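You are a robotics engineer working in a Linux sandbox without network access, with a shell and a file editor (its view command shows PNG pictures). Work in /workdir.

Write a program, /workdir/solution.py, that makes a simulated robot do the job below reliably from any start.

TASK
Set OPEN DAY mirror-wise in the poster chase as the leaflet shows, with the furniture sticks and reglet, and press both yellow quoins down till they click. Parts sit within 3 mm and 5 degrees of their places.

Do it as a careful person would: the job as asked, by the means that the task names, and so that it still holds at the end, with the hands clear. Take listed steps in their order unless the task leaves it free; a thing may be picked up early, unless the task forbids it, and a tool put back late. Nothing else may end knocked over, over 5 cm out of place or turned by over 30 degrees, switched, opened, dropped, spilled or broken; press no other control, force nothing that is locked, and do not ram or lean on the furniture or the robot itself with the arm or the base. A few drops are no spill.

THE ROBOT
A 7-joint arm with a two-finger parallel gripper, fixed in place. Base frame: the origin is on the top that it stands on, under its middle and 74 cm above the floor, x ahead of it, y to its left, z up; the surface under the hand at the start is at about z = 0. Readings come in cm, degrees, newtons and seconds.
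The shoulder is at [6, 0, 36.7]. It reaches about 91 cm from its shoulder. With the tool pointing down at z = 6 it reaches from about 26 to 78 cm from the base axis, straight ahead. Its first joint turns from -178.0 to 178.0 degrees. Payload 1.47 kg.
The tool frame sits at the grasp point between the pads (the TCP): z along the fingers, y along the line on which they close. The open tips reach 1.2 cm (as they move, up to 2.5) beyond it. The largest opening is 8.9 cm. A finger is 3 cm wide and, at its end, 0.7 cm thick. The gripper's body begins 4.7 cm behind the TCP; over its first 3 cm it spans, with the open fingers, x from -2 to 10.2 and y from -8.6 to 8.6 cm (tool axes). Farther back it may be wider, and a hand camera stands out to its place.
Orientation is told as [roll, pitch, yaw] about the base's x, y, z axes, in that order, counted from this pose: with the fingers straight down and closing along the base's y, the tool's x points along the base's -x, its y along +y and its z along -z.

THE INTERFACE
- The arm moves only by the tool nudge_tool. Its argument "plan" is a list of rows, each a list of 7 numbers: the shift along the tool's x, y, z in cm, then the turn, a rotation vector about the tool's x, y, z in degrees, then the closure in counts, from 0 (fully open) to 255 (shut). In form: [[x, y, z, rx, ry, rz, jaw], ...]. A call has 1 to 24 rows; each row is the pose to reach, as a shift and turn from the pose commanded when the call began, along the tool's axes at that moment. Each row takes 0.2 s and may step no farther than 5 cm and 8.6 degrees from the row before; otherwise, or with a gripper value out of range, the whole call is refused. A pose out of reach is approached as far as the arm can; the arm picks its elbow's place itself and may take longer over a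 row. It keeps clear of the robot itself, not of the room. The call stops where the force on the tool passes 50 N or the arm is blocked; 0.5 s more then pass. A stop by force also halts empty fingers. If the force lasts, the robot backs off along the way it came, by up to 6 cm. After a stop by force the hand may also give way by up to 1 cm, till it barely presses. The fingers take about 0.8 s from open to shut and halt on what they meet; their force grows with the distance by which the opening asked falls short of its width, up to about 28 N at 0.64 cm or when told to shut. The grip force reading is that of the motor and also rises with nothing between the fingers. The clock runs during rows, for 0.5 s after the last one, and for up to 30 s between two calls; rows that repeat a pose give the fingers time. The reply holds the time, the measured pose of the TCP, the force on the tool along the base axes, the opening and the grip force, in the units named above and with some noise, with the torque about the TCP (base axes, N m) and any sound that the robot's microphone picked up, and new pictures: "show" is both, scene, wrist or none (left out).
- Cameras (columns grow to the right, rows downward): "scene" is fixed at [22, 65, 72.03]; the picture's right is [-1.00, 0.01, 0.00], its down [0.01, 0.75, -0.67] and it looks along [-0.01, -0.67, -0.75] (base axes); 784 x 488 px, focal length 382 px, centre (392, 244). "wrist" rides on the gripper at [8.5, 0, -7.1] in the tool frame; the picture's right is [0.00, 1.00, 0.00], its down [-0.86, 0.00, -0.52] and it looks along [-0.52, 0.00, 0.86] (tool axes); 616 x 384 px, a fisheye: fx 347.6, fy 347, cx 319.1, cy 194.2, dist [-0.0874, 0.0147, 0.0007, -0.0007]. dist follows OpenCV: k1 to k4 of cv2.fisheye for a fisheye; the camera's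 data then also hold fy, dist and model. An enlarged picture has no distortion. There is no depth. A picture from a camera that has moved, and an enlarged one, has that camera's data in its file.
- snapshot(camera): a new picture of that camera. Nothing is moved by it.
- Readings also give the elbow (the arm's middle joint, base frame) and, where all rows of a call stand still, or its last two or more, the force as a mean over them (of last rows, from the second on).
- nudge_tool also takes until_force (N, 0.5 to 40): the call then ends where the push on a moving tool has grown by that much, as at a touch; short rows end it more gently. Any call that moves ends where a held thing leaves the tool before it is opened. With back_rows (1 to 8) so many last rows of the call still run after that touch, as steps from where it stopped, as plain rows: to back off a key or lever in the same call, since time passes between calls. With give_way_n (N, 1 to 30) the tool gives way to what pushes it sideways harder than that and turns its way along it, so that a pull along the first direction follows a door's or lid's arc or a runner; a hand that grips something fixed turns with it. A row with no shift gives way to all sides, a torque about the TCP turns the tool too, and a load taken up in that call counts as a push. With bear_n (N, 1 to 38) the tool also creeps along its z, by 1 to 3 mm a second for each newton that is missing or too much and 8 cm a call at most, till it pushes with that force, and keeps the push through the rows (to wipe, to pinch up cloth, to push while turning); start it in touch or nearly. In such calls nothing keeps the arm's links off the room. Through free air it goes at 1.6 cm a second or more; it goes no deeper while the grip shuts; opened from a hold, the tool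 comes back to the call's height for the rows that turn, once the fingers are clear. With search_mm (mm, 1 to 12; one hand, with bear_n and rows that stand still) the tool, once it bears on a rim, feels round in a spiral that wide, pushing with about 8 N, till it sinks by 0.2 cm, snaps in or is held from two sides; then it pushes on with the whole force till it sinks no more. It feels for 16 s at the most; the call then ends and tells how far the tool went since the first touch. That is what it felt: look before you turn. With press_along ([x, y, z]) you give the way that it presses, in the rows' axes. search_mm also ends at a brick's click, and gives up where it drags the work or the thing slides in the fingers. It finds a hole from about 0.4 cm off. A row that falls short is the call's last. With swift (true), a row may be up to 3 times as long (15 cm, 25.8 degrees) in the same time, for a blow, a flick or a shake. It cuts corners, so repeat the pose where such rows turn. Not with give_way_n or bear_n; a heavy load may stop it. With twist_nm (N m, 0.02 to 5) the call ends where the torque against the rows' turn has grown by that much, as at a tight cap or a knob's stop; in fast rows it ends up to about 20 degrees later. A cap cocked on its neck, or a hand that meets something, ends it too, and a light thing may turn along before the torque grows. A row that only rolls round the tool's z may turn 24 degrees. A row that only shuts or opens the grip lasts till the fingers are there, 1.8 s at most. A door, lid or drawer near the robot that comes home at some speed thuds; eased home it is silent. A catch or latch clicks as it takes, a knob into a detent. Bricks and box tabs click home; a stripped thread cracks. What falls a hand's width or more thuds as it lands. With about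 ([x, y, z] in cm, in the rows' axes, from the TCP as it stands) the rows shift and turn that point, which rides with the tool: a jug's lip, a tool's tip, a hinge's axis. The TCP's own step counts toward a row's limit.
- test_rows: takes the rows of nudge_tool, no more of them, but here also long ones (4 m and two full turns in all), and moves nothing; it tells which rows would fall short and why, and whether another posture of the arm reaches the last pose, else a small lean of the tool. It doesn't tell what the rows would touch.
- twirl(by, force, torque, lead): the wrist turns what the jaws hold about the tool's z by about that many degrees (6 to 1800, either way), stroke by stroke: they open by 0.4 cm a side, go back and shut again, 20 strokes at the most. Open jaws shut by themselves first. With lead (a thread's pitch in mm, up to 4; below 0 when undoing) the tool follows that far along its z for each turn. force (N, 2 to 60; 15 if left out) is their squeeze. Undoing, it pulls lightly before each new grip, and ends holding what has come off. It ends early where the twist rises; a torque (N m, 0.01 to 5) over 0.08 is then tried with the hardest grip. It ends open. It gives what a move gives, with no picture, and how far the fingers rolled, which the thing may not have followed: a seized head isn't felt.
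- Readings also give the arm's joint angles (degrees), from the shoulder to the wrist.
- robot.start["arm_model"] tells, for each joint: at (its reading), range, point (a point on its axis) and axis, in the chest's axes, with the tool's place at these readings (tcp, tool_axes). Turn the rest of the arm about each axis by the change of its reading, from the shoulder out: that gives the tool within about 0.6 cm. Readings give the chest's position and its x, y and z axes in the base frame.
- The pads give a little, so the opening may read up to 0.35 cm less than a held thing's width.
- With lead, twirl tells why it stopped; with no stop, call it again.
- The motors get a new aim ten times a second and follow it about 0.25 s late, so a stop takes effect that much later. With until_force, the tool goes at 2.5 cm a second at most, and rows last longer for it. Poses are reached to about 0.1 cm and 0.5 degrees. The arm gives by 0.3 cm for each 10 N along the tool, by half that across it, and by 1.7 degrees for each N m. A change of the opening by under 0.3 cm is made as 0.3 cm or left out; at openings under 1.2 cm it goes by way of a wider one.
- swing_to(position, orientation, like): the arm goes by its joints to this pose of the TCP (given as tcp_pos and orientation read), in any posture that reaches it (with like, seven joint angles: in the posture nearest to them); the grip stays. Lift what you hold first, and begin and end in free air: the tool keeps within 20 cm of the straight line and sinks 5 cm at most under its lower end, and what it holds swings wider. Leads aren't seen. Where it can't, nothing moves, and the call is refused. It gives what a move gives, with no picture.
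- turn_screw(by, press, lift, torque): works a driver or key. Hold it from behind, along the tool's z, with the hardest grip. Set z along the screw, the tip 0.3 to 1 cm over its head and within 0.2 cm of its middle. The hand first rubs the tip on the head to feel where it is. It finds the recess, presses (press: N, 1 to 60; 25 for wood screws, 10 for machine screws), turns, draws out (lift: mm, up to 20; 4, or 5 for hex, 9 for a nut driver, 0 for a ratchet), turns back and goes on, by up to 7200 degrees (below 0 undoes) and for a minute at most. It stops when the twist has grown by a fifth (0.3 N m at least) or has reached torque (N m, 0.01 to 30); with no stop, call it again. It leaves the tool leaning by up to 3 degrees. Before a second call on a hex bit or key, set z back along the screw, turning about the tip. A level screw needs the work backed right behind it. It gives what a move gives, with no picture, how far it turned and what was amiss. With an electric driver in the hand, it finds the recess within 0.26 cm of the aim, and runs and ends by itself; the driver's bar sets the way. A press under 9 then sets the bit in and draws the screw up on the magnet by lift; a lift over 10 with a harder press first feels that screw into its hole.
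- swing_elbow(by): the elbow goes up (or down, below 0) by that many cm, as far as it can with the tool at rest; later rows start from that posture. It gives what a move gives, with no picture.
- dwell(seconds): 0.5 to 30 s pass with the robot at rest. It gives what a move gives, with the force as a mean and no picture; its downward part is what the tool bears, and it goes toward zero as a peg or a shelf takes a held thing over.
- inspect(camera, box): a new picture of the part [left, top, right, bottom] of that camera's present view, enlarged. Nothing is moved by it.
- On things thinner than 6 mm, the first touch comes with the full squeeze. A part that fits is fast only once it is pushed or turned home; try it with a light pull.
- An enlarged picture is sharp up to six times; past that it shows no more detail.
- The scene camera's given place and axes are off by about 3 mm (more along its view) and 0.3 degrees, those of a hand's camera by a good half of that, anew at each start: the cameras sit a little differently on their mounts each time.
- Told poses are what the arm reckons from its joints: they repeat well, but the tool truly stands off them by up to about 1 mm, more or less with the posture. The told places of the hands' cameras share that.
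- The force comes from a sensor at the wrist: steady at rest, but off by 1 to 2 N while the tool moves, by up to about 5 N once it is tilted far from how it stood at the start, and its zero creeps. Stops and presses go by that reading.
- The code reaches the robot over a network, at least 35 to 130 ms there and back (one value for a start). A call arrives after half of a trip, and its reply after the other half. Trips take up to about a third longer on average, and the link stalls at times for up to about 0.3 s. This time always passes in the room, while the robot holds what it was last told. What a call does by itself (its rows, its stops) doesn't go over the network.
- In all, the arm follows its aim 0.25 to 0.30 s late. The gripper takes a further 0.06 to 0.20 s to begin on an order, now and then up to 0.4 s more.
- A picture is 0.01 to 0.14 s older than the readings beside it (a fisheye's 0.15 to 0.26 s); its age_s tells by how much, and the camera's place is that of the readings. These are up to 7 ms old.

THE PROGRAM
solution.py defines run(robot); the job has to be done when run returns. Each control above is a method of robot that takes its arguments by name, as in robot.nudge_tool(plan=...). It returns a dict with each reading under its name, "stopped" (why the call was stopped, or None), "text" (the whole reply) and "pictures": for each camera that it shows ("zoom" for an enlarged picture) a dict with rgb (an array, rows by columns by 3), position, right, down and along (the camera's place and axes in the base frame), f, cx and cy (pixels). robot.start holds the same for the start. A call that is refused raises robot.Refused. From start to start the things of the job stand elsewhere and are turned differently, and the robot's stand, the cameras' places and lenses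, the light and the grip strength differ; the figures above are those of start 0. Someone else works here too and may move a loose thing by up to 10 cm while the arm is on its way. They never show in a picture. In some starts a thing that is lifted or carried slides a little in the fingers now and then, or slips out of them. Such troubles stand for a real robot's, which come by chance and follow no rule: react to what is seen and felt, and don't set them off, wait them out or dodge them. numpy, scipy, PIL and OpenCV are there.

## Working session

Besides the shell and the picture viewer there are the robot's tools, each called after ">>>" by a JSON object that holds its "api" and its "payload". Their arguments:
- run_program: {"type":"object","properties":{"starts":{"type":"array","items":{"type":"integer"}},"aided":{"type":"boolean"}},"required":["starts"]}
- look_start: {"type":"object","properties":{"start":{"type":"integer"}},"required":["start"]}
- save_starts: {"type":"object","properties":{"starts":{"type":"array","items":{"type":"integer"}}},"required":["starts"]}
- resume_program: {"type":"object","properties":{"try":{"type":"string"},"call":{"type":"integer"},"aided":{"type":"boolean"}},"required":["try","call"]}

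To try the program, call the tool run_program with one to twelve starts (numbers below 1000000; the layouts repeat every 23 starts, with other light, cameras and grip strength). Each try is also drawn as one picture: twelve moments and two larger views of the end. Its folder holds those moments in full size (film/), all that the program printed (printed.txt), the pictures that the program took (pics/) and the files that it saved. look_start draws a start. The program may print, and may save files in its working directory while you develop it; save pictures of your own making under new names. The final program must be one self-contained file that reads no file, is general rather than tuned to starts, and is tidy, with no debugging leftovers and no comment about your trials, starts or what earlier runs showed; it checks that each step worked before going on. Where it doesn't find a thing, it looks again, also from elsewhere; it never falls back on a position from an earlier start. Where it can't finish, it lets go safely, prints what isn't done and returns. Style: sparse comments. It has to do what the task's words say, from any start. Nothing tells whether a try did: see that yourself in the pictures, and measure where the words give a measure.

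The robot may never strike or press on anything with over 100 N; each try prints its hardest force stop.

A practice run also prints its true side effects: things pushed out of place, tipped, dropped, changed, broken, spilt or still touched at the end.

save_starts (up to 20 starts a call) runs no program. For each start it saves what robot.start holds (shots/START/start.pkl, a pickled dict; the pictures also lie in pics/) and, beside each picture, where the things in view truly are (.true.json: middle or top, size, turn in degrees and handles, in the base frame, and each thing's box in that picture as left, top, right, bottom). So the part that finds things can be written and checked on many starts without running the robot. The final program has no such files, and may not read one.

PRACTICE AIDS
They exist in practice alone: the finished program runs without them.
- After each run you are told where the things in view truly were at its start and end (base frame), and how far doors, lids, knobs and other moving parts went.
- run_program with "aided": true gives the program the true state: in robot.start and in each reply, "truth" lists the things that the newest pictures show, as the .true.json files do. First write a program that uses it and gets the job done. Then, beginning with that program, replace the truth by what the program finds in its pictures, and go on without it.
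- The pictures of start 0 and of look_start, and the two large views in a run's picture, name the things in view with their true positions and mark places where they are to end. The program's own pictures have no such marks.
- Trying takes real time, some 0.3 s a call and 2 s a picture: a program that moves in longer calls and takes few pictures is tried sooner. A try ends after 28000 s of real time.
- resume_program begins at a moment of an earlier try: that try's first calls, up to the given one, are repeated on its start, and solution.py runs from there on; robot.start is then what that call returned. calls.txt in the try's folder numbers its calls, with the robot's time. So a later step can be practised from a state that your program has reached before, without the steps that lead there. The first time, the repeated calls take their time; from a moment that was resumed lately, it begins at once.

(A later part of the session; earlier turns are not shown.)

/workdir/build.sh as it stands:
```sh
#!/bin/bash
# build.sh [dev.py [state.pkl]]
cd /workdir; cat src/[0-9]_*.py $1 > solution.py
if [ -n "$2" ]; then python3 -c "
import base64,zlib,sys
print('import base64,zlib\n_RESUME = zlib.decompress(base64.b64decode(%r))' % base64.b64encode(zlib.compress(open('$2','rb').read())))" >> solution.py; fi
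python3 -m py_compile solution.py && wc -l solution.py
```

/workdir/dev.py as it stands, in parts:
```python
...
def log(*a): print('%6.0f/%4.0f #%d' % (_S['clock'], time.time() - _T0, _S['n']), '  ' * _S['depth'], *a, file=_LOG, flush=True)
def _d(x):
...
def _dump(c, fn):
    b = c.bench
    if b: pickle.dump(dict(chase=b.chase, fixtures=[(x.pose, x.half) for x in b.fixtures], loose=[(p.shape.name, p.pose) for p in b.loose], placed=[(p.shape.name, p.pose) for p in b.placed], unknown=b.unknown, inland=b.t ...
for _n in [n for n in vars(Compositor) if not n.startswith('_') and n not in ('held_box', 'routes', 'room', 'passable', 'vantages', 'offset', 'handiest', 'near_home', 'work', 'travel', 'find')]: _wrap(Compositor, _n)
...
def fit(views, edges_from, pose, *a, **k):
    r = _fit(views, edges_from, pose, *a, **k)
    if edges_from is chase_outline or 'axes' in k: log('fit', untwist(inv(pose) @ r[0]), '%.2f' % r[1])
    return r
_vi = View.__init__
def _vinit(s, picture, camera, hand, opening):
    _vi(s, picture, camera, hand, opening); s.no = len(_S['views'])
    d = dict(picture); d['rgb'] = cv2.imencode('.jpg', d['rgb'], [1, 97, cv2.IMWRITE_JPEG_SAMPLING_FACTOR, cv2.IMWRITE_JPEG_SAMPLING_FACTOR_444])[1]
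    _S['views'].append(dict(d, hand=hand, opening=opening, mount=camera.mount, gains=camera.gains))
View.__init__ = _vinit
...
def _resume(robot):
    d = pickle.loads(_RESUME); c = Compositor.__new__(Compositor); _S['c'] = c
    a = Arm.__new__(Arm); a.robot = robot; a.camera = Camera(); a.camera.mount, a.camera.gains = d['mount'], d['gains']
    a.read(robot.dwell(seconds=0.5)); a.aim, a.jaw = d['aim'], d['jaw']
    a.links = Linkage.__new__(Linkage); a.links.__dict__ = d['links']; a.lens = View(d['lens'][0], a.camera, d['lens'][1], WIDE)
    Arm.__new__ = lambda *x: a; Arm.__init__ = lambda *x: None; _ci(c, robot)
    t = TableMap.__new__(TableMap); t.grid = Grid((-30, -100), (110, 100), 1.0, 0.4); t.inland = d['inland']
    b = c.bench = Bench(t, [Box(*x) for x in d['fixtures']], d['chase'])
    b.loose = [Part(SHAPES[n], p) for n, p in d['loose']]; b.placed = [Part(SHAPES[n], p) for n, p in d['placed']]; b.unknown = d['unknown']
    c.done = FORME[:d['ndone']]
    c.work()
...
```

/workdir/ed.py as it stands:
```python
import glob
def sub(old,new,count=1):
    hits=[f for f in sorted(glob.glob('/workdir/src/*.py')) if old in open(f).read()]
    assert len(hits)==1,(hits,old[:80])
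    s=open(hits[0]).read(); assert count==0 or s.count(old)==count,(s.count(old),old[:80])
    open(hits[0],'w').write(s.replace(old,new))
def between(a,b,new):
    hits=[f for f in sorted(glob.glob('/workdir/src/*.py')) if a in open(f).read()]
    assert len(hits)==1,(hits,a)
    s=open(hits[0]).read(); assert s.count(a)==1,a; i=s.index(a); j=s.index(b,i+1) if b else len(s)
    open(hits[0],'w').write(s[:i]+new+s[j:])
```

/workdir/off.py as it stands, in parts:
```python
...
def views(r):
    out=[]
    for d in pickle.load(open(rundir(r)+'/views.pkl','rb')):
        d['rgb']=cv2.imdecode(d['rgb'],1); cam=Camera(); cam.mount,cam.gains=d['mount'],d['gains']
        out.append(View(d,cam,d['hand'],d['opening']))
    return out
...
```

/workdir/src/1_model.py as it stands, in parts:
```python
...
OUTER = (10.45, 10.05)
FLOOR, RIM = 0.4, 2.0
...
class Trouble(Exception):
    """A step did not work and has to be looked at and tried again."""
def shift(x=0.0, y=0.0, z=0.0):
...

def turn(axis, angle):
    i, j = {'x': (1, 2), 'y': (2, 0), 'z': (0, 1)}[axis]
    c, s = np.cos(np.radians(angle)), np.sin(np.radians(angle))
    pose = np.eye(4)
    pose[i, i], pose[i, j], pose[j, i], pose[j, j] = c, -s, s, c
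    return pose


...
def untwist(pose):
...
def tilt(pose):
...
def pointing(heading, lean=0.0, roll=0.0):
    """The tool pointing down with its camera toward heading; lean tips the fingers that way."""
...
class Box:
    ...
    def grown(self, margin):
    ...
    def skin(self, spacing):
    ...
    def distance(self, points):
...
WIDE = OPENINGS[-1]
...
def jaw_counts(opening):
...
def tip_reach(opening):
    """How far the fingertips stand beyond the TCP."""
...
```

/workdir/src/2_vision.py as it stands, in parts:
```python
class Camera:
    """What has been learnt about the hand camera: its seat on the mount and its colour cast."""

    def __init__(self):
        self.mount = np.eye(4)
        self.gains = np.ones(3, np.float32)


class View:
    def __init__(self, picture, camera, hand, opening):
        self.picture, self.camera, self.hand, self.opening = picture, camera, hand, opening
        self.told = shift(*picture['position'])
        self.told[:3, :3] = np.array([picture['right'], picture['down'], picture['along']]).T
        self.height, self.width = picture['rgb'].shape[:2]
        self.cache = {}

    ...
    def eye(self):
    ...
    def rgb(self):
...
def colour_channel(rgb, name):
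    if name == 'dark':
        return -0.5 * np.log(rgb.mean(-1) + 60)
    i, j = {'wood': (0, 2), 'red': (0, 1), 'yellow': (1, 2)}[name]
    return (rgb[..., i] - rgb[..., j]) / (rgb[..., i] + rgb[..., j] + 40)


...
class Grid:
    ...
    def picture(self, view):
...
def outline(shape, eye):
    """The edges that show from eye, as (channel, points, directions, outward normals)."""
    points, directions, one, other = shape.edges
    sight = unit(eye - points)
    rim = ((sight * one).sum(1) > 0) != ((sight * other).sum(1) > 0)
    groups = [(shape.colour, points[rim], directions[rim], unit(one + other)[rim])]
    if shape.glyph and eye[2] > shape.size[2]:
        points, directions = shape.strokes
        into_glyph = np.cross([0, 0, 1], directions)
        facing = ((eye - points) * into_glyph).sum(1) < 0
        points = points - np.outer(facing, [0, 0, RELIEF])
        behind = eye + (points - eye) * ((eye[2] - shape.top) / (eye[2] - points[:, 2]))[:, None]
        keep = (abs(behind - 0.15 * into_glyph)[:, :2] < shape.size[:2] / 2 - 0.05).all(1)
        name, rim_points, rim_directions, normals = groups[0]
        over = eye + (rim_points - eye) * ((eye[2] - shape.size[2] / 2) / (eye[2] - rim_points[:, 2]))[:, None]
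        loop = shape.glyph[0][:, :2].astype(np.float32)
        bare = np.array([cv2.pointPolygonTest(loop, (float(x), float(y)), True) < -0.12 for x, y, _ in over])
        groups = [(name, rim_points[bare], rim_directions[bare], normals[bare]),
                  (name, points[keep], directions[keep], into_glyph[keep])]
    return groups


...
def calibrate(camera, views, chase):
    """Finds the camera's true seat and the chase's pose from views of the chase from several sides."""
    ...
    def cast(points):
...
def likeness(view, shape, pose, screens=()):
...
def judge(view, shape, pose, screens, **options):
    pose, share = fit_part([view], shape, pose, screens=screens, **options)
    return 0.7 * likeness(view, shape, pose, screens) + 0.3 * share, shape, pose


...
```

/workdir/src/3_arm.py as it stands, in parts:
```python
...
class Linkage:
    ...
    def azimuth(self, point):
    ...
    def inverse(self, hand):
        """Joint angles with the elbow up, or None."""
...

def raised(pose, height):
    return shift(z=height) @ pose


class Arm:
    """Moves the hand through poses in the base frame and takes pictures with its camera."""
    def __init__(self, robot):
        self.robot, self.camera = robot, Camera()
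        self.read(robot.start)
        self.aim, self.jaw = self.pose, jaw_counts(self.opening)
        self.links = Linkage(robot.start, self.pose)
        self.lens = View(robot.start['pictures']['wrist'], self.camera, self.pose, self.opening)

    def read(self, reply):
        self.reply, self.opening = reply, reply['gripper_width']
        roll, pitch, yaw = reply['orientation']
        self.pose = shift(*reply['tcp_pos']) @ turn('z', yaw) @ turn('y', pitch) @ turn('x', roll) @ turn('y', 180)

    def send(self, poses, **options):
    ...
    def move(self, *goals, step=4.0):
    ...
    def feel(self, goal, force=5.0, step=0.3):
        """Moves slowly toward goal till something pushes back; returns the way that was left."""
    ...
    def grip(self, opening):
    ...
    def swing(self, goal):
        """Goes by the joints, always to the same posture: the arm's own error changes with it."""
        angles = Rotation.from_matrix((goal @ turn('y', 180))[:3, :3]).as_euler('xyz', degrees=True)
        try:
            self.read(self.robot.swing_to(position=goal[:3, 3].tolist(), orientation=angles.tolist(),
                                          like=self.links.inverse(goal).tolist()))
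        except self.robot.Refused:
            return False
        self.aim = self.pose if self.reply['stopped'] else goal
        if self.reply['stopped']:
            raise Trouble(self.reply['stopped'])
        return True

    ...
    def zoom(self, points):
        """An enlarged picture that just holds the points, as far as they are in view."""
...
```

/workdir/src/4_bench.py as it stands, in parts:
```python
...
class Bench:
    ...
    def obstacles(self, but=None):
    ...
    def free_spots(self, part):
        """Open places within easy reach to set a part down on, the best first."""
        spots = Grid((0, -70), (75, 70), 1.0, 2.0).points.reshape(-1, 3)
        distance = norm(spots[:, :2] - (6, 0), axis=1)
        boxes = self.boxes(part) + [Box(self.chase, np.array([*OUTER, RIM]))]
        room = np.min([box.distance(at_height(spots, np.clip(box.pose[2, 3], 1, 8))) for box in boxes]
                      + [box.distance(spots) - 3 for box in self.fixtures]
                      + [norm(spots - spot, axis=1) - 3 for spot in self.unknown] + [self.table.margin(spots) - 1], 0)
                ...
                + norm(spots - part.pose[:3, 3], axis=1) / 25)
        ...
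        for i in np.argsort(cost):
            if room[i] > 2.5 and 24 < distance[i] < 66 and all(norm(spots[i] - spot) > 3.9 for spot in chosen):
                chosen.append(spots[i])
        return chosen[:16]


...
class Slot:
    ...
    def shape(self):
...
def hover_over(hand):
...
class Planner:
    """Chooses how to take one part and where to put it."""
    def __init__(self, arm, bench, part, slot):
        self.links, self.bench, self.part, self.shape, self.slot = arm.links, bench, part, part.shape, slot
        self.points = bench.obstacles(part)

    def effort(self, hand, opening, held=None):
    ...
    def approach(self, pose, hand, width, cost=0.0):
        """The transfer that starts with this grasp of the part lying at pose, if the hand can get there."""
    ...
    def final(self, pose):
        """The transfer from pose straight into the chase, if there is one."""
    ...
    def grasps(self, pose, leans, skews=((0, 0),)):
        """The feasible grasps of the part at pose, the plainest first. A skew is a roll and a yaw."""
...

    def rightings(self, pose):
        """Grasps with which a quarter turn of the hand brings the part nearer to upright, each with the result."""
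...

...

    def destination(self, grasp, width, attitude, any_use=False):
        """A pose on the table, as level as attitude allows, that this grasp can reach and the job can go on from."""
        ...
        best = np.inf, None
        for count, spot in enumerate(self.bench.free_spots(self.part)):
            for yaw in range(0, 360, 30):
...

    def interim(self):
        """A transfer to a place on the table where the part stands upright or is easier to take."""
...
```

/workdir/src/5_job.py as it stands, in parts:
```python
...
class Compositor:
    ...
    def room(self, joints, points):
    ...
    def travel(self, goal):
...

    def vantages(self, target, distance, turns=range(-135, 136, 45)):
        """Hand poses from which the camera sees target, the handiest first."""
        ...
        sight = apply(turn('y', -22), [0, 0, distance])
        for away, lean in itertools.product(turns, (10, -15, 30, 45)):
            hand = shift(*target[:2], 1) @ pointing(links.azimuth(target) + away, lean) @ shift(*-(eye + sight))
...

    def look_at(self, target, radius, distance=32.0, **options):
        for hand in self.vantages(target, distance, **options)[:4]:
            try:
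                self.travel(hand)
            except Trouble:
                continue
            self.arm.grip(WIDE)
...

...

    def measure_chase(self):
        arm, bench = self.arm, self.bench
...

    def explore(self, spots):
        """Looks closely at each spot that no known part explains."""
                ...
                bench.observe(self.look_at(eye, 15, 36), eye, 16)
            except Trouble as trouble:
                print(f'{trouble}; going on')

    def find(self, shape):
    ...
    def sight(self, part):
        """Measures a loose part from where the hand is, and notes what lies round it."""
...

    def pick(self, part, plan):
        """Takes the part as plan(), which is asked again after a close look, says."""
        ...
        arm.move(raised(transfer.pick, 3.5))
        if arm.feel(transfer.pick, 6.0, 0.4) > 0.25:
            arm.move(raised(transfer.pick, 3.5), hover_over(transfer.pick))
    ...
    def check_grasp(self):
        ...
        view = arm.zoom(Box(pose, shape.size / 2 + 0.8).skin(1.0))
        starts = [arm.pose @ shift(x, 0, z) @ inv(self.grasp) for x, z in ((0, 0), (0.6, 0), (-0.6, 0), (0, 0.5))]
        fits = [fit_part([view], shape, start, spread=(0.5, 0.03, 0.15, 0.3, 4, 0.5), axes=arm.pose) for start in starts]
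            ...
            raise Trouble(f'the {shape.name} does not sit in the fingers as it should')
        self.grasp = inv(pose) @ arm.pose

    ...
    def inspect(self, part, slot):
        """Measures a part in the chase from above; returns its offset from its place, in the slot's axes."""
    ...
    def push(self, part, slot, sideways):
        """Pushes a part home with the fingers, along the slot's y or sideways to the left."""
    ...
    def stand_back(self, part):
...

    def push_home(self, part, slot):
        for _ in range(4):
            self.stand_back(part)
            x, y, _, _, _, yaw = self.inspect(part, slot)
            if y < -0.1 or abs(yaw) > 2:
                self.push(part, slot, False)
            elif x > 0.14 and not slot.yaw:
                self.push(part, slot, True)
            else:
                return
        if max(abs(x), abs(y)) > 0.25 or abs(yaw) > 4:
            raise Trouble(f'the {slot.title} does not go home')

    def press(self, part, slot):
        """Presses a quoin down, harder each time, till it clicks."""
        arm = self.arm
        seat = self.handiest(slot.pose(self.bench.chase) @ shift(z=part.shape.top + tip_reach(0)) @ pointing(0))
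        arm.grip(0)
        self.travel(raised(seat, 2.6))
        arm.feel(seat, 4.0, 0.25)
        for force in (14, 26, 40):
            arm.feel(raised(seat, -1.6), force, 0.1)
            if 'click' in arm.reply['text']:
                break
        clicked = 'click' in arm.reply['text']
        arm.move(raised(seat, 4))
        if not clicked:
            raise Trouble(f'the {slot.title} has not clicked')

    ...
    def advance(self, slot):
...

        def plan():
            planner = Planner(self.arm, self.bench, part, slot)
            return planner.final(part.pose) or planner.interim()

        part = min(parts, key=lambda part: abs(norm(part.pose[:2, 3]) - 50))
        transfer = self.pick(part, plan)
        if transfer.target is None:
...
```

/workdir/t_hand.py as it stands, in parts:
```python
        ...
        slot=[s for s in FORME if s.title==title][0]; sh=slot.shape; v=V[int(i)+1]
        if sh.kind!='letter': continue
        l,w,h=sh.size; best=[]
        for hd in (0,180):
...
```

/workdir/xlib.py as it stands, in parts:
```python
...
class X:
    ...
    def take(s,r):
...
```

View /workdir/my/a.png

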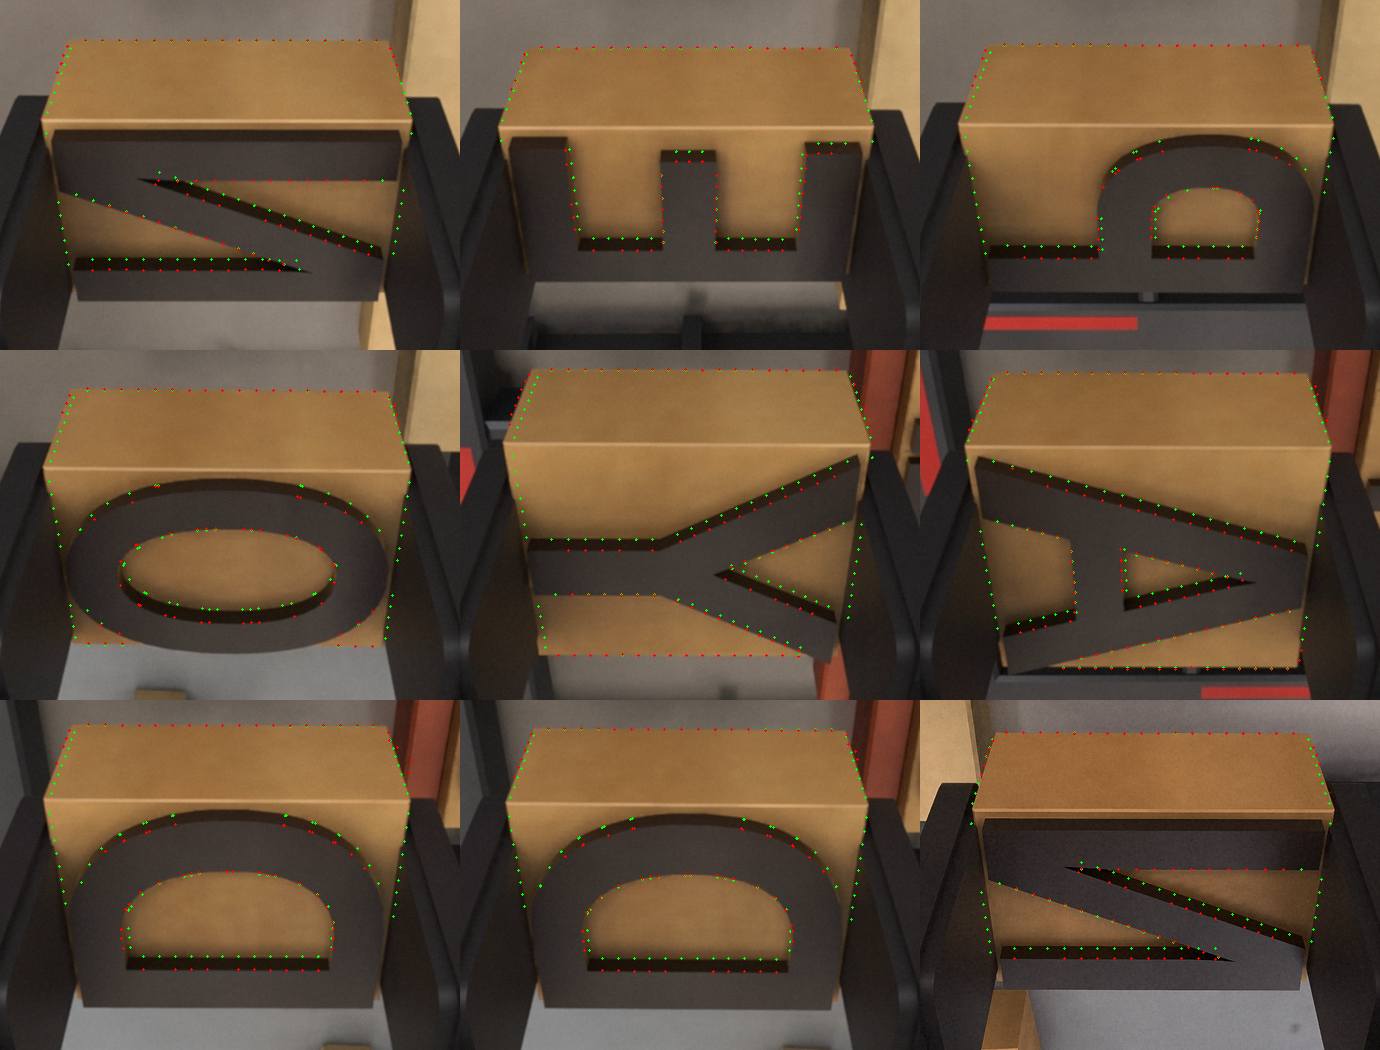

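```bash
cd /workdir && python3 - <<'E'
from ed import *
sub('''    if name == 'dark':
        return -0.5 * np.log(rgb.mean(-1) + 60)
''','''    if name in ('dark', 'light'):
        return (0.5 if name == 'light' else -0.5) * np.log(rgb.mean(-1) + 60)
''')
sub("(name, points[keep], directions[keep], into_glyph[keep])","('light', points[keep], directions[keep], into_glyph[keep])")
sub('''    return 0.7 * likeness(view, shape, pose, screens) + 0.3 * share, shape, pose
''','''    # A short part's outline fits well inside its long twin's, so the long one gets the benefit of the doubt.
    return 0.7 * likeness(view, shape, pose, screens) + 0.3 * share + 0.05 * shape.name.startswith('long'), shape, pose
''')
# level as frame offset
sub('''    """What has been learnt about the hand camera: its seat on the mount and its colour cast."""

    def __init__(self):
        self.mount = np.eye(4)
''','''    """What has been learnt about the hand camera's seat and colour cast, and the table's true level."""

    def __init__(self):
        self.mount, self.level = np.eye(4), 0.0
''')
sub("self.told = shift(*picture['position'])","self.told = raised(shift(*picture['position']), -camera.level)")
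sub('''def raised(pose, height):
    return shift(z=height) @ pose


''','')
sub('''def turn(axis, angle):''','''def raised(pose, height):
    return shift(z=height) @ pose


def turn(axis, angle):''')
sub('''        self.pose = shift(*reply['tcp_pos']) @ turn('z', yaw) @ turn('y', pitch) @ turn('x', roll) @ turn('y', 180)
''','''        attitude = turn('z', yaw) @ turn('y', pitch) @ turn('x', roll) @ turn('y', 180)
        self.pose = raised(shift(*reply['tcp_pos']) @ attitude, -self.camera.level)

    def set_level(self, height):
        """Counts heights from this one from now on."""
        self.camera.level += height
        self.pose, self.aim = raised(self.pose, -height), raised(self.aim, -height)
''')
sub('''            self.read(self.robot.swing_to(position=goal[:3, 3].tolist(), orientation=angles.tolist(),
                                          like=self.links.inverse(goal).tolist()))''','''            self.read(self.robot.swing_to(position=raised(goal, self.camera.level)[:3, 3].tolist(),
                                          orientation=angles.tolist(), like=self.links.inverse(goal).tolist()))''')
between('    def measure_chase(self):','    def explore(','''    def over_chase(self, height, turned=0.0):
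        middle = self.bench.chase[:2, 3]
        return shift(*middle, height) @ pointing(self.arm.links.azimuth(middle) + turned)

    def view_chase(self, height, turned=0.0):
        self.travel(self.over_chase(height, turned))
        self.arm.grip(WIDE)
        return self.arm.zoom(Box(self.bench.chase, np.array([*OUTER, RIM])).grown(1.0).skin(4.0))

    def measure_chase(self):
        """Feels the chase's floor for the true level, then calibrates the camera on the chase."""
        arm, bench = self.arm, self.bench
        touch = self.over_chase(FLOOR + tip_reach(0))
        self.travel(raised(touch, 4))
        arm.grip(0)
        arm.feel(raised(touch, 0.8))
        felt = arm.feel(raised(touch, -0.7), 3.0, 0.08)
        level = arm.pose[2, 3] - touch[2, 3]
        arm.move(raised(touch, 4))
        if felt and abs(level) < 0.6:
            arm.set_level(level)
        views = [self.view_chase(height, turned) for height, turned in ((14, -115), (14, 0), (14, 115), (28, 0))]
        bench.chase, share = calibrate(arm.camera, views, raised(bench.chase, -bench.chase[2, 3]))
        if share < 0.35:
            raise Trouble('the chase is not where it seemed to be')

''')
sub("def vantages(self, target, distance, turns=range(-135, 136, 45)):","def vantages(self, target, distance):")
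sub("itertools.product(turns, (10, -15, 30, 45))","itertools.product(range(-135, 136, 45), (10, -15, 30, 45))")
sub('''    def look_at(self, target, radius, distance=32.0, **options):
        for hand in self.vantages(target, distance, **options)[:4]:''','''    def look_at(self, target, radius, distance):
        for hand in self.vantages(target, distance)[:4]:''')
between('''        starts = [arm.pose @ shift(x, 0, z)''','''        self.grasp = inv(pose) @ arm.pose''','''        score, _, pose = judge(view, shape, pose, (), spread=(0.3, 0.1, 0.15, 0.1, 0.3, 0.3), axes=arm.pose)
        slides = [arm.pose @ shift(x, 0, z + 2) @ turn('y', pitch) @ shift(z=-2) @ inv(self.grasp) for x, z, pitch in
                  ((0, 0, 0), (0.7, 0, 0), (-0.7, 0, 0), (0, 0.5, 0), (0, 0, 8), (0, 0, -8))]
        slid = max((judge(view, shape, start, (), spread=(0.5, 0.1, 0.3, 0.1, 5, 0.3), axes=arm.pose) for start in slides),
                   key=lambda result: result[0])
        if slid[0] > score + 0.06:
            score, _, pose = slid
        if score < 0.6:
            raise Trouble(f'the {shape.name} does not sit in the fingers as it should')
''')
sub('''        for force in (14, 26, 40):
            arm.feel(raised(seat, -1.6), force, 0.1)
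            if 'click' in arm.reply['text']:
                break
        clicked = 'click' in arm.reply['text']
        arm.move(raised(seat, 4))
        if not clicked:
''','''        for force in (16, 25, 33, 40):
            if not arm.clicked:
                arm.feel(raised(seat, -2.0), force, 0.1)
        arm.move(raised(seat, 4))
        if not arm.clicked:
''')
sub('''        arm.feel(seat, 4.0, 0.25)
''','''        arm.clicked = False
        arm.feel(seat, 4.0, 0.25)
''')
sub('''        self.robot, self.camera = robot, Camera()
''','''        self.robot, self.camera, self.clicked = robot, Camera(), False
''')
sub('''        roll, pitch, yaw = reply['orientation']
''','''        self.clicked |= any(sound in str(reply.get('heard')) for sound in ('click', 'snap'))
        roll, pitch, yaw = reply['orientation']
''')
between('    def push_home(self, part, slot):','    def press(','''    def push_home(self, part, slot):
        """Pushes till the part is seen at home; what is left after a push each way is the camera's error."""
        slack = [0.12, 0.1]
        for _ in range(6):
            self.stand_back(part)
            x, y, _, _, _, yaw = self.inspect(part, slot)
            if y < -slack[1] or abs(yaw) > 2.5:
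                self.push(part, slot, False)
                slack[1] += 0.08
            elif x > slack[0] and not slot.yaw:
                self.push(part, slot, True)
                slack[0] += 0.08
            else:
                return
        raise Trouble(f'the {slot.title} does not go home')

''')
# planner
between('    def rightings(self, pose):','    def destination(','''    def righting(self, pose):
        """A transfer in which a quarter turn of the hand brings the part nearer to upright, if there is one."""
        for transfer in self.grasps(pose, (55, 60, 50, -35, -30)) if tilt(pose) > 45 else ():
            for angle in (90, -90):
                hand = transfer.pick @ turn('y', angle)
                result = hand @ inv(transfer.grasp)
                if hand[2, 2] < -0.4 and tilt(result) < tilt(pose) - 45:
                    key = tuple(transfer.grasp.round(2).ravel())
                    if key not in self.targets:
                        self.targets[key] = self.destination(transfer.grasp, transfer.width, result)
                    transfer.target = self.targets[key]
                    if transfer.target is not None:
                        return transfer
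        return None

    def prospect(self, pose):
        """The cost of the next step, were the part lying at pose."""
        transfer = self.final(pose) or self.righting(pose)
        return transfer.cost if transfer and norm((pose - self.part.pose) * (5, 5, 5, 1)) > 2 else np.inf

''')
sub('''        self.points = bench.obstacles(part)
''','''        self.points, self.spots, self.targets = bench.obstacles(part), bench.free_spots(part), {}
''')
sub("enumerate(self.bench.free_spots(self.part))","enumerate(self.spots)")
between('    def interim(self):',None,'''    def fetching(self, pose):
        """A transfer to a place on the table where the part is easier to take."""
        skews = [(0, 0)] + [(sign * roll, 0) for roll in (10, 18, 26) for sign in (-1, 1)] + [(0, 15), (0, -15)]
        for transfer in itertools.islice(self.grasps(pose, (0, 15, -15, 30, -30, 40, 50, 57), skews), 10):
            transfer.target = self.destination(transfer.grasp, transfer.width, pose)
            if transfer.target is not None:
                return transfer
        raise Trouble(f'there is no way to take the {self.slot.title}')

    def plan(self):
        return self.final(self.part.pose) or self.righting(self.part.pose) or self.fetching(self.part.pose)


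''')
sub('''            if room[i] > 2.5 and 24 < distance[i] < 66 and all(norm(spots[i] - spot) > 3.9 for spot in chosen):
                chosen.append(spots[i])
        return chosen[:16]''','''            spacing = 3.9 if len(chosen) < 6 else 5.9
            if room[i] > 2.5 and 24 < distance[i] < 72 and all(norm(spots[i] - spot) > spacing for spot in chosen):
                chosen.append(spots[i])
        return chosen[:40]''')
sub('''        def plan():
            planner = Planner(self.arm, self.bench, part, slot)
            return planner.final(part.pose) or planner.interim()

''','')
sub("transfer = self.pick(part, plan)","transfer = self.pick(part, slot)")
between('    def pick(self, part, plan):','''        if arm.feel(transfer.pick, 6.0, 0.4)''','''    def reach_for(self, part, slot):
        """Brings the open fingers just over the part, planning anew after each look at it."""
        arm, transfer = self.arm, Planner(self.arm, self.bench, part, slot).plan()
        for _ in range(4):
            self.travel(hover_over(transfer.pick))
            arm.grip(max(transfer.opening, 5.5))
            for close in (False, True):
                self.sight(part)
                earlier, transfer = transfer, Planner(arm, self.bench, part, slot).revise(transfer)
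                if norm(untwist(inv(earlier.pick) @ transfer.pick) / (2, 2, 2, 10, 10, 10)) > 1:
                    break
                arm.jaw = jaw_counts(transfer.opening if close else max(transfer.opening, 5.5))
                arm.move(raised(transfer.pick, 3.0))
            else:
                return transfer
        raise Trouble(f'the {part.shape.name} does not stay in one place')

    def pick(self, part, slot):
        arm, transfer = self.arm, self.reach_for(part, slot)
''')
sub('''    def plan(self):
        return self.final(self.part.pose) or self.righting(self.part.pose) or self.fetching(self.part.pose)
''','''    def plan(self):
        return self.final(self.part.pose) or self.righting(self.part.pose) or self.fetching(self.part.pose)

    def revise(self, earlier):
        """The earlier transfer for where the part is now known to lie, or a new one if that no longer does."""
        hand = self.part.pose @ earlier.grasp
        transfer = self.approach(self.part.pose, hand, earlier.width)
        if transfer is None or norm((hand - earlier.pick) * (5, 5, 5, 1)) > 2:
            return self.plan()
        transfer.target = earlier.target
        return transfer
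''')
sub('''                print(f'{trouble}; going on')
''','''                continue
''')
sub('''            except Trouble as trouble:
                continue''','''            except Trouble:
                continue''')
s=open('dev.py').read()
s=s.replace("if edges_from is chase_outline or 'axes' in k: log","if edges_from is chase_outline: log")
s=s.replace("_vi = View.__init__","""_judge = judge; _J = []
def judge(view, shape, pose, *a, **k):
    r = _judge(view, shape, pose, *a, **k)
    if 'axes' in k:
        _J.append((r[0], r[2], pose))
        if len(_J) == 7:
            b = max(_J[1:], key=lambda t: t[0]); log('inhand', _d(view), *['%.2f %s' % (t[0], untwist(inv(_J[0][2]) @ t[1])) for t in (_J[0], b)]); _J.clear()
    return r
_vi = View.__init__""")
open('dev.py','w').write(s)
E
python3 t_hand.py 013_start0 013_start5; cat t_plan.py
```

```text
letter N 0.9 [ 0.1   0.05  0.15 -0.01 -0.02 -0.11] 0.76 [ 0.14  0.07  0.19 -0.   -1.55 -0.01] 0.82
letter E 0.91 [-0.11 -0.06  0.15  0.   -0.    0.04] 0.9 [-0.16 -0.06  0.22  0.   -0.48  0.02] 0.76
letter P 0.93 [-0.05 -0.07  0.13  0.01  0.   -0.07] 0.85 [-0.11 -0.11  0.2   0.02 -0.11 -0.13] 0.85
letter O 0.96 [-0.03  0.07  0.16 -0.01  0.   -0.22] 0.94 [-0.    0.08  0.19 -0.02  0.01 -0.38] 0.94
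letter Y 0.94 [-0.11 -0.11  0.22  0.01 -0.   -0.1 ] 0.82 [-0.14 -0.16  0.26  0.01  0.42 -0.13] 0.84
letter A 0.95 [-0.09 -0.08  0.27  0.01 -0.01 -0.13] 0.79 [-0.12 -0.11  0.31  0.01 -0.53 -0.13] 0.82
letter D 0.94 [-0.12 -0.11  0.15  0.01 -0.01 -0.11] 0.91 [-0.15 -0.12  0.2   0.02 -0.35 -0.12] 0.89
letter D 0.97 [-0.01 -0.09  0.13  0.02 -0.01 -0.21] 0.9 [-0.03 -0.11  0.16  0.02 -0.3  -0.31] 0.94
letter N 0.94 [-0.01 -0.05 -0.05 -0.   -0.01 -0.15] 0.83 [-0.02 -0.07 -0.08 -0.   -0.91 -0.16] 0.81
letter E 0.96 [-0.03 -0.02 -0.01  0.   -0.   -0.18] 0.93 [-0.04 -0.03 -0.02  0.   -0.11 -0.31] 0.93
letter P 0.91 [ 0.02 -0.05 -0.   -0.    0.   -0.04] 0.83 [ 0.01 -0.07 -0.01 -0.    0.17 -0.06] 0.86
letter O 0.95 [-0.07 -0.05 -0.02  0.    0.01  0.01] 0.95 [-0.09 -0.06 -0.03  0.    0.64  0.04] 0.94
letter Y 0.97 [ 0.   -0.07 -0.08  0.    0.   -0.1 ] 0.9 [-0.02 -0.08 -0.1   0.    0.03 -0.17] 0.85
letter A 0.94 [ 0.08 -0.05 -0.   -0.    0.   -0.02] 0.83 [ 0.08 -0.07 -0.   -0.    0.11 -0.05] 0.79
letter D 0.92 [ 0.09 -0.06 -0.05  0.   -0.    0.03] 0.86 [ 0.08 -0.07 -0.07  0.    0.07  0.02] 0.83
import pickle,time,json,glob,sys
exec(''.join(open(f).read() for f in sorted(glob.glob('/workdir/src/[1-4]_*.py'))))
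np.set_printoptions(suppress=True,precision=0,linewidth=170)
def truth(s):
    T={}
    for f in glob.glob(f'/workdir/shots/{s}/pics/*.true.json'):
        d=json.load(open(f)); d=d if isinstance(d,list) else d['things']
        for t in d: T[t['name'],tuple(t['centre'])]=t
    return list(T.values())
def part_of(t):
    n=t['name']; c=t['centre']
    if n.startswith('letter'): sh=SHAPES[n.split()[1].upper()]
    elif 'stick' in n: sh=SHAPES[n.replace('furniture ','')]
    elif 'reglet' in n: sh=SHAPES['reglet']
    elif 'quoin' in n: sh=SHAPES[n]
    else: return None
    return Part(sh,sh.resting(turn('z',t['yaw']+(90 if n=='short quoin' else 0))@sh.usual_rests()[0],*c[:2]))
class Tab:
    def __init__(s,pts): s.h=ConvexHull(pts)
    def margin(s,p): return 7-(np.asarray(p)[...,:2]@s.h.equations[:,:2].T+s.h.equations[:,2]).max(-1)
def desc(h):
    hd=heading_of(h); r=inv(pointing(hd))[:3,:3]@h[:3,:3]
    return f'({h[0,3]:.0f},{h[1,3]:.0f}) h{hd:.0f} l{np.degrees(np.arctan2(r[0,2],r[0,0])):.0f} r{np.degrees(np.arcsin(h[2,1])):.0f}'
if __name__=='__main__':
  for s in map(int,sys.argv[1:]):
    class R: start=pickle.load(open(f'/workdir/shots/{s}/start.pkl','rb'))
    arm=Arm(R); T=truth(s); g=lambda n:[t for t in T if t['name']==n]
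    if not g('poster chase'): continue
    c=g('poster chase')[0]; chase=shift(*c['centre'][:2])@turn('z',c['yaw']); fx=list(ROBOT_STAND)
    for t in g('leaflet'):
        L=min((shift(*t['centre'][:2])@turn('z',t['yaw']+a)@shift(0,-9.65) for a in (0,180)),key=lambda L:apart(L,chase)); fx+=leaflet_boxes(L)
    B=Bench(Tab(np.array([t['centre'][:2] for t in T]+[(0,0)])),fx,chase); B.loose=list(filter(None,map(part_of,T)))
    print('START',s,len(B.loose))
    for slot in FORME:
        ps=[p for p in B.loose if p.shape is slot.shape]
        if not ps: continue
        p=ps[0]; t=time.time(); out=''
        try:
          for k in range(4):
            P=Planner(arm,B,p,slot); f=P.final(p.pose)
            if f: break
            f=P.interim(); out+=f' | {desc(f.pick)} -> {desc(f.target@inv(p.pose)@f.pick)}'; p.pose=f.target
        except Trouble as e: out+=f' FAIL {p.pose[:2,3]} {bearing(p.pose[:,0]):.0f}'
        if out and (slot.shape.kind!='quoin' or 'FAIL' in out or len(sys.argv)<6): print('  ',slot.title,out,'%.1fs'%(time.time()-t))
        B.loose.remove(p); p.pose=slot.pose(chase); B.placed.append(p)
```

```bash
cd /workdir && sed -i 's/f=P.interim()/f=P.plan()/' t_plan.py && (timeout 500 python3 t_plan.py 0 1 2 3 4 5 6 7 8 9 10 > my/p1.txt & timeout 500 python3 t_plan.py 11 12 13 14 15 16 17 18 19 20 22 > my/p2.txt; wait; cat my/p1.txt my/p2.txt | grep -c '|'; cat my/p1.txt my/p2.txt | awk '/START/{s=$2} /FAIL/{print s,$0} /\|/{t=$NF; sub(/s/,"",t); if (t+0>3) print s,$0}')
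```

```text
85
```

```bash
cd /workdir && grep -A8 "START 20" my/p2.txt | cut -c1-150; sed -i "s/a = Arm.__new__(Arm); a.robot = robot; a.camera = Camera(); a.camera.mount, a.camera.gains = d\['mount'\], d\['gains'\]/a = Arm.__new__(Arm); a.robot = robot; a.clicked = False; a.camera = Camera(); a.camera.mount, a.camera.gains, a.camera.level = d['mount'], d['gains'], d['level']/; s/jaw=c.arm.jaw,/jaw=c.arm.jaw, level=c.arm.camera.level,/; s/mount=camera.mount, gains=camera.gains))/mount=camera.mount, gains=camera.gains, level=camera.level))/" dev.py && sed -i "s/cam.mount,cam.gains=d\['mount'\],d\['gains'\]/cam.mount,cam.gains,cam.level=d['mount'],d['gains'],d.get('level',0)/" off.py && ./build.sh dev.py
```

```text
START 20 14
   head stick  | (20,19) h62 l-30 r0 -> (64,7) h154 l-30 r0 0.4s
   letter E  | (88,1) h39 l40 r10 -> (69,10) h9 l40 r10 0.3s
   letter O  | (84,-7) h27 l30 r0 -> (59,-8) h-8 l30 r0 0.5s
   side stick  | (23,-7) h-70 l-15 r0 -> (27,14) h35 l-15 r0 0.6s
START 22 14
   letter P  | (79,20) h46 l15 r0 -> (72,13) h102 l15 r0 0.5s
   letter O  | (86,6) h12 l30 r0 -> (71,12) h10 l30 r0 0.5s
   letter A  | (70,30) h21 l15 r0 -> (71,18) h-15 l15 r0 0.4s
1769 solution.py
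```

>>> {"api": "run_program", "payload": {"starts": [20,18,7,13]}}

```text
start 20: the program ran to its end; ended at 909 s after 601 calls; force stops 0; side effects: fo long quoin is still touched; picture: runs/014_start20/film.png
truly, at the start (base frame, cm): poster chase middle [47.2, 8.5, 1.0], turned 175.0 degrees; letter o block middle [84.7, -6.3, 1.2], turned 117.0 degrees; letter p block middle [57.1, -7.9, 1.2], turned 130.0 degrees; letter e block middle [89.0, 1.3, 1.2], turned -141.0 degrees; letter n block middle [73.4, 10.4, 1.2], turned 47.0 degrees; letter d block middle [71.2, -5.5, 1.2], turned -32.0 degrees; letter a block middle [67.0, 20.3, 1.2], turned -44.0 degrees; letter y block middle [49.4, -11.5, 1.2], turned -88.0 degrees; short furniture stick middle [16.6, 13.3, 0.8], turned 62.0 degrees; short furniture stick middle [27.6, 22.8, 0.8], turned -4.0 degrees; thin reglet middle [27.9, 12.3, 0.8], turned 121.0 degrees; long furniture stick middle [22.9, -5.9, 0.8], turned -70.0 degrees; long quoin middle [33.0, -6.5, 0.6], turned -146.0 degrees; short quoin middle [52.9, 23.3, 0.6], turned 127.0 degrees; letter b block middle [63.0, 0.9, 1.2], turned -176.0 degrees
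truly, at the end (base frame, cm): poster chase middle [47.2, 8.5, 1.0], turned 175.0 degrees; letter o block middle [43.6, 5.1, 1.6], turned 175.0 degrees; letter p block middle [47.1, 4.8, 1.6], turned 175.0 degrees; letter e block middle [50.1, 4.6, 1.6], turned 175.0 degrees; letter n block middle [53.4, 4.3, 1.6], turned -5.0 degrees; letter d block middle [44.3, 11.0, 1.6], turned 175.0 degrees; letter a block middle [48.8, 10.6, 1.6], turned 175.0 degrees; letter y block middle [53.4, 10.2, 1.6], turned 175.0 degrees; short furniture stick middle [49.2, 14.0, 1.2], turned -5.0 degrees; short furniture stick middle [48.1, 1.4, 1.2], turned -5.0 degrees; thin reglet middle [48.7, 7.6, 1.2], turned 175.0 degrees; long furniture stick middle [41.2, 9.1, 1.2], turned 85.0 degrees; long quoin middle [49.5, 15.6, 5.5], turned -5.0 degrees; short quoin middle [52.9, 23.3, 0.6], turned 127.0 degrees; letter b block middle [63.0, 0.9, 1.2], turned -176.0 degrees; letter v block middle [79.4, 18.5, 1.2], turned -178.0 degrees
truly, parts that move: proof press carriage slides from 0 (shut) to 600 (open) mm: 0 at the start, 0 to 0 on the way, 0 at the end; proof press roller turns from 0 (shut) to 360 (open) degrees: 0 at the start, 0 to 0 on the way, 0 at the end
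long quoin: the long quoin does not stay in one place; trying again
long quoin: the long quoin does not sit in the fingers as it should; trying again
long quoin: the long quoin does not sit in the fingers as it should; trying again
long quoin: the long quoin does not sit in the fingers as it should; trying again
long quoin: the long quoin does not sit in the fingers as it should; trying again
long quoin: the long quoin does not sit in the fingers as it should; trying again
long quoin: the long quoin does not sit in the fingers as it should; trying again
long quoin: the long quoin does not sit in the fingers as it should; trying again
 quoin does not sit in the fingers as it should

During handling of the above exception, another exception occurred:

Traceback (most recent call last):
  File "solution.py", line 1766, in run
    try: (_resume if _RESUME else _run)(_Spy(robot))
         ~~~~~~~~~~~~~~~~~~~~~~~~~~~~~~^^^^^^^^^^^^^
  File "solution.py", line 1664, in run
    Compositor(robot).work()
    ~~~~~~~~~~~~~~~~~~~~~~^^
  File "solution.py", line 1654, in work
    if self.advance(slot):
       ~~~~~~~~~~~~^^^^^^
  File "solution.py", line 1701, in g
    if _S['troubles'] > _MAXT: raise SystemError('too many troubles')
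                               ^^^^^^^^^^^^^^^^^^^^^^^^^^^^^^^^^^^^^^
SystemError: too many troubles

done 11/13, clock 909, real 712, calls 601

start 18: the program ran to its end; ended at 424 s after 289 calls; force stops 0; side effects: none; picture: runs/014_start18/film.png
truly, at the start (base frame, cm): poster chase middle [46.9, 11.2, 1.0], turned 9.0 degrees; letter o block middle [64.3, -6.5, 1.2], turned 39.0 degrees; letter p block middle [69.4, 7.4, 1.2], turned 171.0 degrees; letter e block middle [88.1, -3.2, 1.2], turned 3.0 degrees; letter n block middle [47.0, -7.5, 1.2], turned -105.0 degrees; letter d block middle [72.1, 22.5, 1.2], turned -60.0 degrees; letter a block middle [63.3, 16.2, 1.2], turned -179.0 degrees; letter y block middle [75.8, 3.6, 1.2], turned 91.0 degrees; short furniture stick middle [25.3, 14.5, 0.8], turned 16.0 degrees; short furniture stick middle [20.7, 2.1, 0.8], turned 173.0 degrees; thin reglet middle [14.3, 23.3, 0.8], turned -4.0 degrees; long furniture stick middle [24.7, -3.3, 0.8], turned -170.0 degrees; long quoin middle [30.4, 25.4, 0.6], turned 150.0 degrees; short quoin middle [22.0, -9.0, 0.6], turned 69.0 degrees; leaflet middle [41.7, -24.6, 13.3], turned -177.0 degrees; letter b block middle [63.0, 0.9, 1.2], turned -176.0 degrees
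truly, at the end (base frame, cm): poster chase middle [46.9, 11.2, 1.0], turned 9.0 degrees; letter o block middle [49.6, 15.4, 1.6], turned 9.0 degrees; letter p block middle [46.2, 14.8, 1.6], turned 9.0 degrees; letter e block middle [43.2, 14.3, 1.6], turned 9.0 degrees; letter n block middle [40.0, 13.8, 1.6], turned -171.0 degrees; letter d block middle [72.1, 22.5, 1.2], turned -60.0 degrees; letter a block middle [63.3, 16.2, 1.2], turned -179.0 degrees; letter y block middle [71.5, 5.3, 1.2], turned 74.0 degrees; short furniture stick middle [44.4, 17.9, 1.2], turned 9.0 degrees; short furniture stick middle [20.7, 2.1, 0.8], turned 173.0 degrees; thin reglet middle [45.3, 11.7, 1.2], turned 9.0 degrees; long furniture stick middle [24.7, -3.3, 0.8], turned -170.0 degrees; long quoin middle [30.4, 25.4, 0.6], turned 150.0 degrees; short quoin middle [22.0, -9.0, 0.6], turned 69.0 degrees; letter b block middle [63.0, 0.9, 1.2], turned -176.0 degrees; letter v block middle [79.4, 18.5, 1.2], turned -178.0 degrees
truly, parts that move: proof press carriage slides from 0 (shut) to 600 (open) mm: 0 at the start, 0 to 0 on the way, 0 at the end; proof press roller turns from 0 (shut) to 360 (open) degrees: 0 at the start, 0 to 0 on the way, 0 at the end
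letter P: the held thing left the tool; the commanded pose is now the measured one; trying again
letter P: the hand fell short; trying again
letter Y: the held thing left the tool; the commanded pose is now the measured one; trying again
letter Y: there is no free place on the table; trying again
letter Y: there is no free place on the table; trying again
letter Y: there is no free place on the table; trying again
letter Y: there is no free place on the table; trying again
letter Y: there is no free place on the table; trying again
letter Y: there is no free place on the table; trying again
letter Y: there is no free place on the table; trying again
letter Y: there is no free place on the table; trying again
letter Y: there is no free place on the table; trying again
letter Y: there is no free place on the table; trying again
letter Y: there is no free place on the table; trying again
done 6/13, clock 424, real 355, calls 289

start 7: the program ran to its end; ended at 937 s after 635 calls; force stops 0; side effects: fo long quoin is still touched; picture: runs/014_start7/film.png
truly, at the start (base frame, cm): poster chase middle [40.5, 14.5, 1.0], turned 179.0 degrees; letter o block middle [74.0, 8.2, 1.2], turned 143.0 degrees; letter p block middle [84.5, 22.7, 1.2], turned 172.0 degrees; letter e block middle [65.5, 20.5, 1.2], turned -28.0 degrees; letter n block middle [53.8, -2.0, 1.2], turned 80.0 degrees; letter d block middle [84.1, 4.9, 1.2], turned -141.0 degrees; letter a block middle [45.4, 29.4, 1.2], turned -99.0 degrees; letter y block middle [57.2, 21.6, 1.2], turned 170.0 degrees; short furniture stick middle [19.9, 16.0, 0.8], turned -127.0 degrees; short furniture stick middle [25.8, -5.1, 0.8], turned -65.0 degrees; thin reglet middle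 [42.1, -3.2, 0.8], turned -149.0 degrees; long furniture stick middle [19.4, -0.9, 0.8], turned 88.0 degrees; long quoin middle [10.7, 25.3, 0.6], turned -74.0 degrees; short quoin middle [26.5, 30.9, 0.6], turned -42.0 degrees; leaflet middle [41.0, -23.4, 13.3], turned 180.0 degrees; letter b block middle [58.0, 5.9, 1.2], turned -176.0 degrees
truly, at the end (base frame, cm): poster chase middle [40.5, 14.5, 1.0], turned 179.0 degrees; letter o block middle [37.1, 10.9, 1.6], turned 179.0 degrees; letter p block middle [40.6, 10.8, 1.6], turned 179.0 degrees; letter e block middle [43.6, 10.8, 1.6], turned 179.0 degrees; letter n block middle [46.9, 10.7, 1.6], turned -1.0 degrees; letter d block middle [37.5, 16.8, 1.6], turned 179.0 degrees; letter a block middle [42.0, 16.7, 1.6], turned 179.0 degrees; letter y block middle [46.6, 16.6, 1.6], turned 179.0 degrees; short furniture stick middle [42.2, 20.1, 1.2], turned 179.0 degrees; short furniture stick middle [41.9, 7.5, 1.2], turned -1.0 degrees; thin reglet middle [42.0, 13.8, 1.2], turned 179.0 degrees; long furniture stick middle [34.5, 14.7, 1.2], turned 89.0 degrees; long quoin middle [42.1, 21.6, 5.5], turned -1.0 degrees; short quoin middle [26.5, 30.9, 0.6], turned -42.0 degrees; letter b block middle [58.0, 5.9, 1.2], turned -176.0 degrees; letter v block middle [74.4, 23.5, 1.2], turned -178.0 degrees
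truly, parts that move: proof press carriage slides from 0 (shut) to 600 (open) mm: 0 at the start, 0 to 0 on the way, 0 at the end; proof press roller turns from 0 (shut) to 360 (open) degrees: 0 at the start, 0 to 0 on the way, 0 at the end
long quoin: the long quoin does not sit in the fingers as it should; trying again
long quoin: the long quoin does not sit in the fingers as it should; trying again
long quoin: the long quoin does not sit in the fingers as it should; trying again
long quoin: the long quoin does not sit in the fingers as it should; trying again
long quoin: the long quoin does not sit in the fingers as it should; trying again
long quoin: the long quoin does not sit in the fingers as it should; trying again
long quoin: the long quoin does not sit in the fingers as it should; trying again
long quoin: the long quoin does not sit in the fingers as it should; trying again
 quoin does not sit in the fingers as it should

During handling of the above exception, another exception occurred:

Traceback (most recent call last):
  File "solution.py", line 1766, in run
    try: (_resume if _RESUME else _run)(_Spy(robot))
         ~~~~~~~~~~~~~~~~~~~~~~~~~~~~~~^^^^^^^^^^^^^
  File "solution.py", line 1664, in run
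    Compositor(robot).work()
    ~~~~~~~~~~~~~~~~~~~~~~^^
  File "solution.py", line 1654, in work
    if self.advance(slot):
       ~~~~~~~~~~~~^^^^^^
  File "solution.py", line 1701, in g
    if _S['troubles'] > _MAXT: raise SystemError('too many troubles')
                               ^^^^^^^^^^^^^^^^^^^^^^^^^^^^^^^^^^^^^^
SystemError: too many troubles

done 11/13, clock 937, real 697, calls 635

start 13: the program ran to its end; ended at 372 s after 263 calls; force stops 0; side effects: fo reglet is still touched; picture: runs/014_start13/film.png
truly, at the start (base frame, cm): poster chase middle [34.2, -32.2, 1.0], turned 137.0 degrees; letter o block middle [55.5, -65.2, 1.2], turned 85.0 degrees; letter p block middle [49.6, -49.6, 1.2], turned -36.0 degrees; letter e block middle [36.6, -63.2, 1.2], turned 168.0 degrees; letter n block middle [44.8, -56.2, 1.2], turned 11.0 degrees; letter d block middle [54.9, -37.2, 1.2], turned 90.0 degrees; letter a block middle [31.8, -10.6, 1.2], turned 146.0 degrees; letter y block middle [27.8, -56.4, 1.2], turned 75.0 degrees; short furniture stick middle [19.5, -10.7, 0.8], turned 164.0 degrees; short furniture stick middle [2.4, -24.5, 0.8], turned 33.0 degrees; thin reglet middle [18.0, 2.5, 0.8], turned -35.0 degrees; long furniture stick middle [14.8, -42.6, 0.8], turned -46.0 degrees; long quoin middle [26.9, -18.8, 0.6], turned -134.0 degrees; short quoin middle [16.5, -21.9, 0.6], turned -106.0 degrees; leaflet middle [5.4, -59.8, 13.3], turned 134.0 degrees; relief ink tin middle [-29.0, -30.4, 2.8], turned 120.0 degrees
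truly, at the end (base frame, cm): poster chase middle [34.2, -32.3, 1.0], turned 137.0 degrees; letter o block middle [29.2, -32.7, 1.6], turned 137.0 degrees; letter p block middle [31.8, -35.0, 1.6], turned 137.0 degrees; letter e block middle [34.0, -37.1, 1.6], turned 137.0 degrees; letter n block middle [36.4, -39.3, 1.6], turned -43.0 degrees; letter d block middle [54.9, -37.2, 1.2], turned 90.0 degrees; letter a block middle [31.8, -10.6, 1.2], turned 146.0 degrees; letter y block middle [27.8, -56.4, 1.2], turned 75.0 degrees; short furniture stick middle [19.5, -10.7, 0.8], turned 164.0 degrees; short furniture stick middle [30.5, -38.4, 1.2], turned 137.0 degrees; thin reglet middle [18.0, 2.5, 5.3], turned -35.0 degrees; long furniture stick middle [14.8, -42.6, 0.8], turned -46.0 degrees; long quoin middle [26.9, -18.8, 0.6], turned -134.0 degrees; short quoin middle [16.5, -21.9, 0.6], turned -106.0 degrees
truly, parts that move: proof press carriage slides from 0 (shut) to 600 (open) mm: 0 at the start, 0 to 0 on the way, 0 at the end
reglet: no clear way for the arm; trying again
reglet: no clear way for the arm; trying again
reglet: no clear way for the arm; trying again
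reglet: no clear way for the arm; trying again
reglet: no clear way for the arm; trying again
reglet: no clear way for the arm; trying again
reglet: no clear way for the arm; trying again
reglet: no clear way for the arm; trying again
reglet: no clear way for the arm; trying again
reglet: no clear way for the arm; trying again
reglet: no clear way for the arm; trying again
reglet: no clear way for the arm; trying again
done 5/13, clock 372, real 301, calls 263
```

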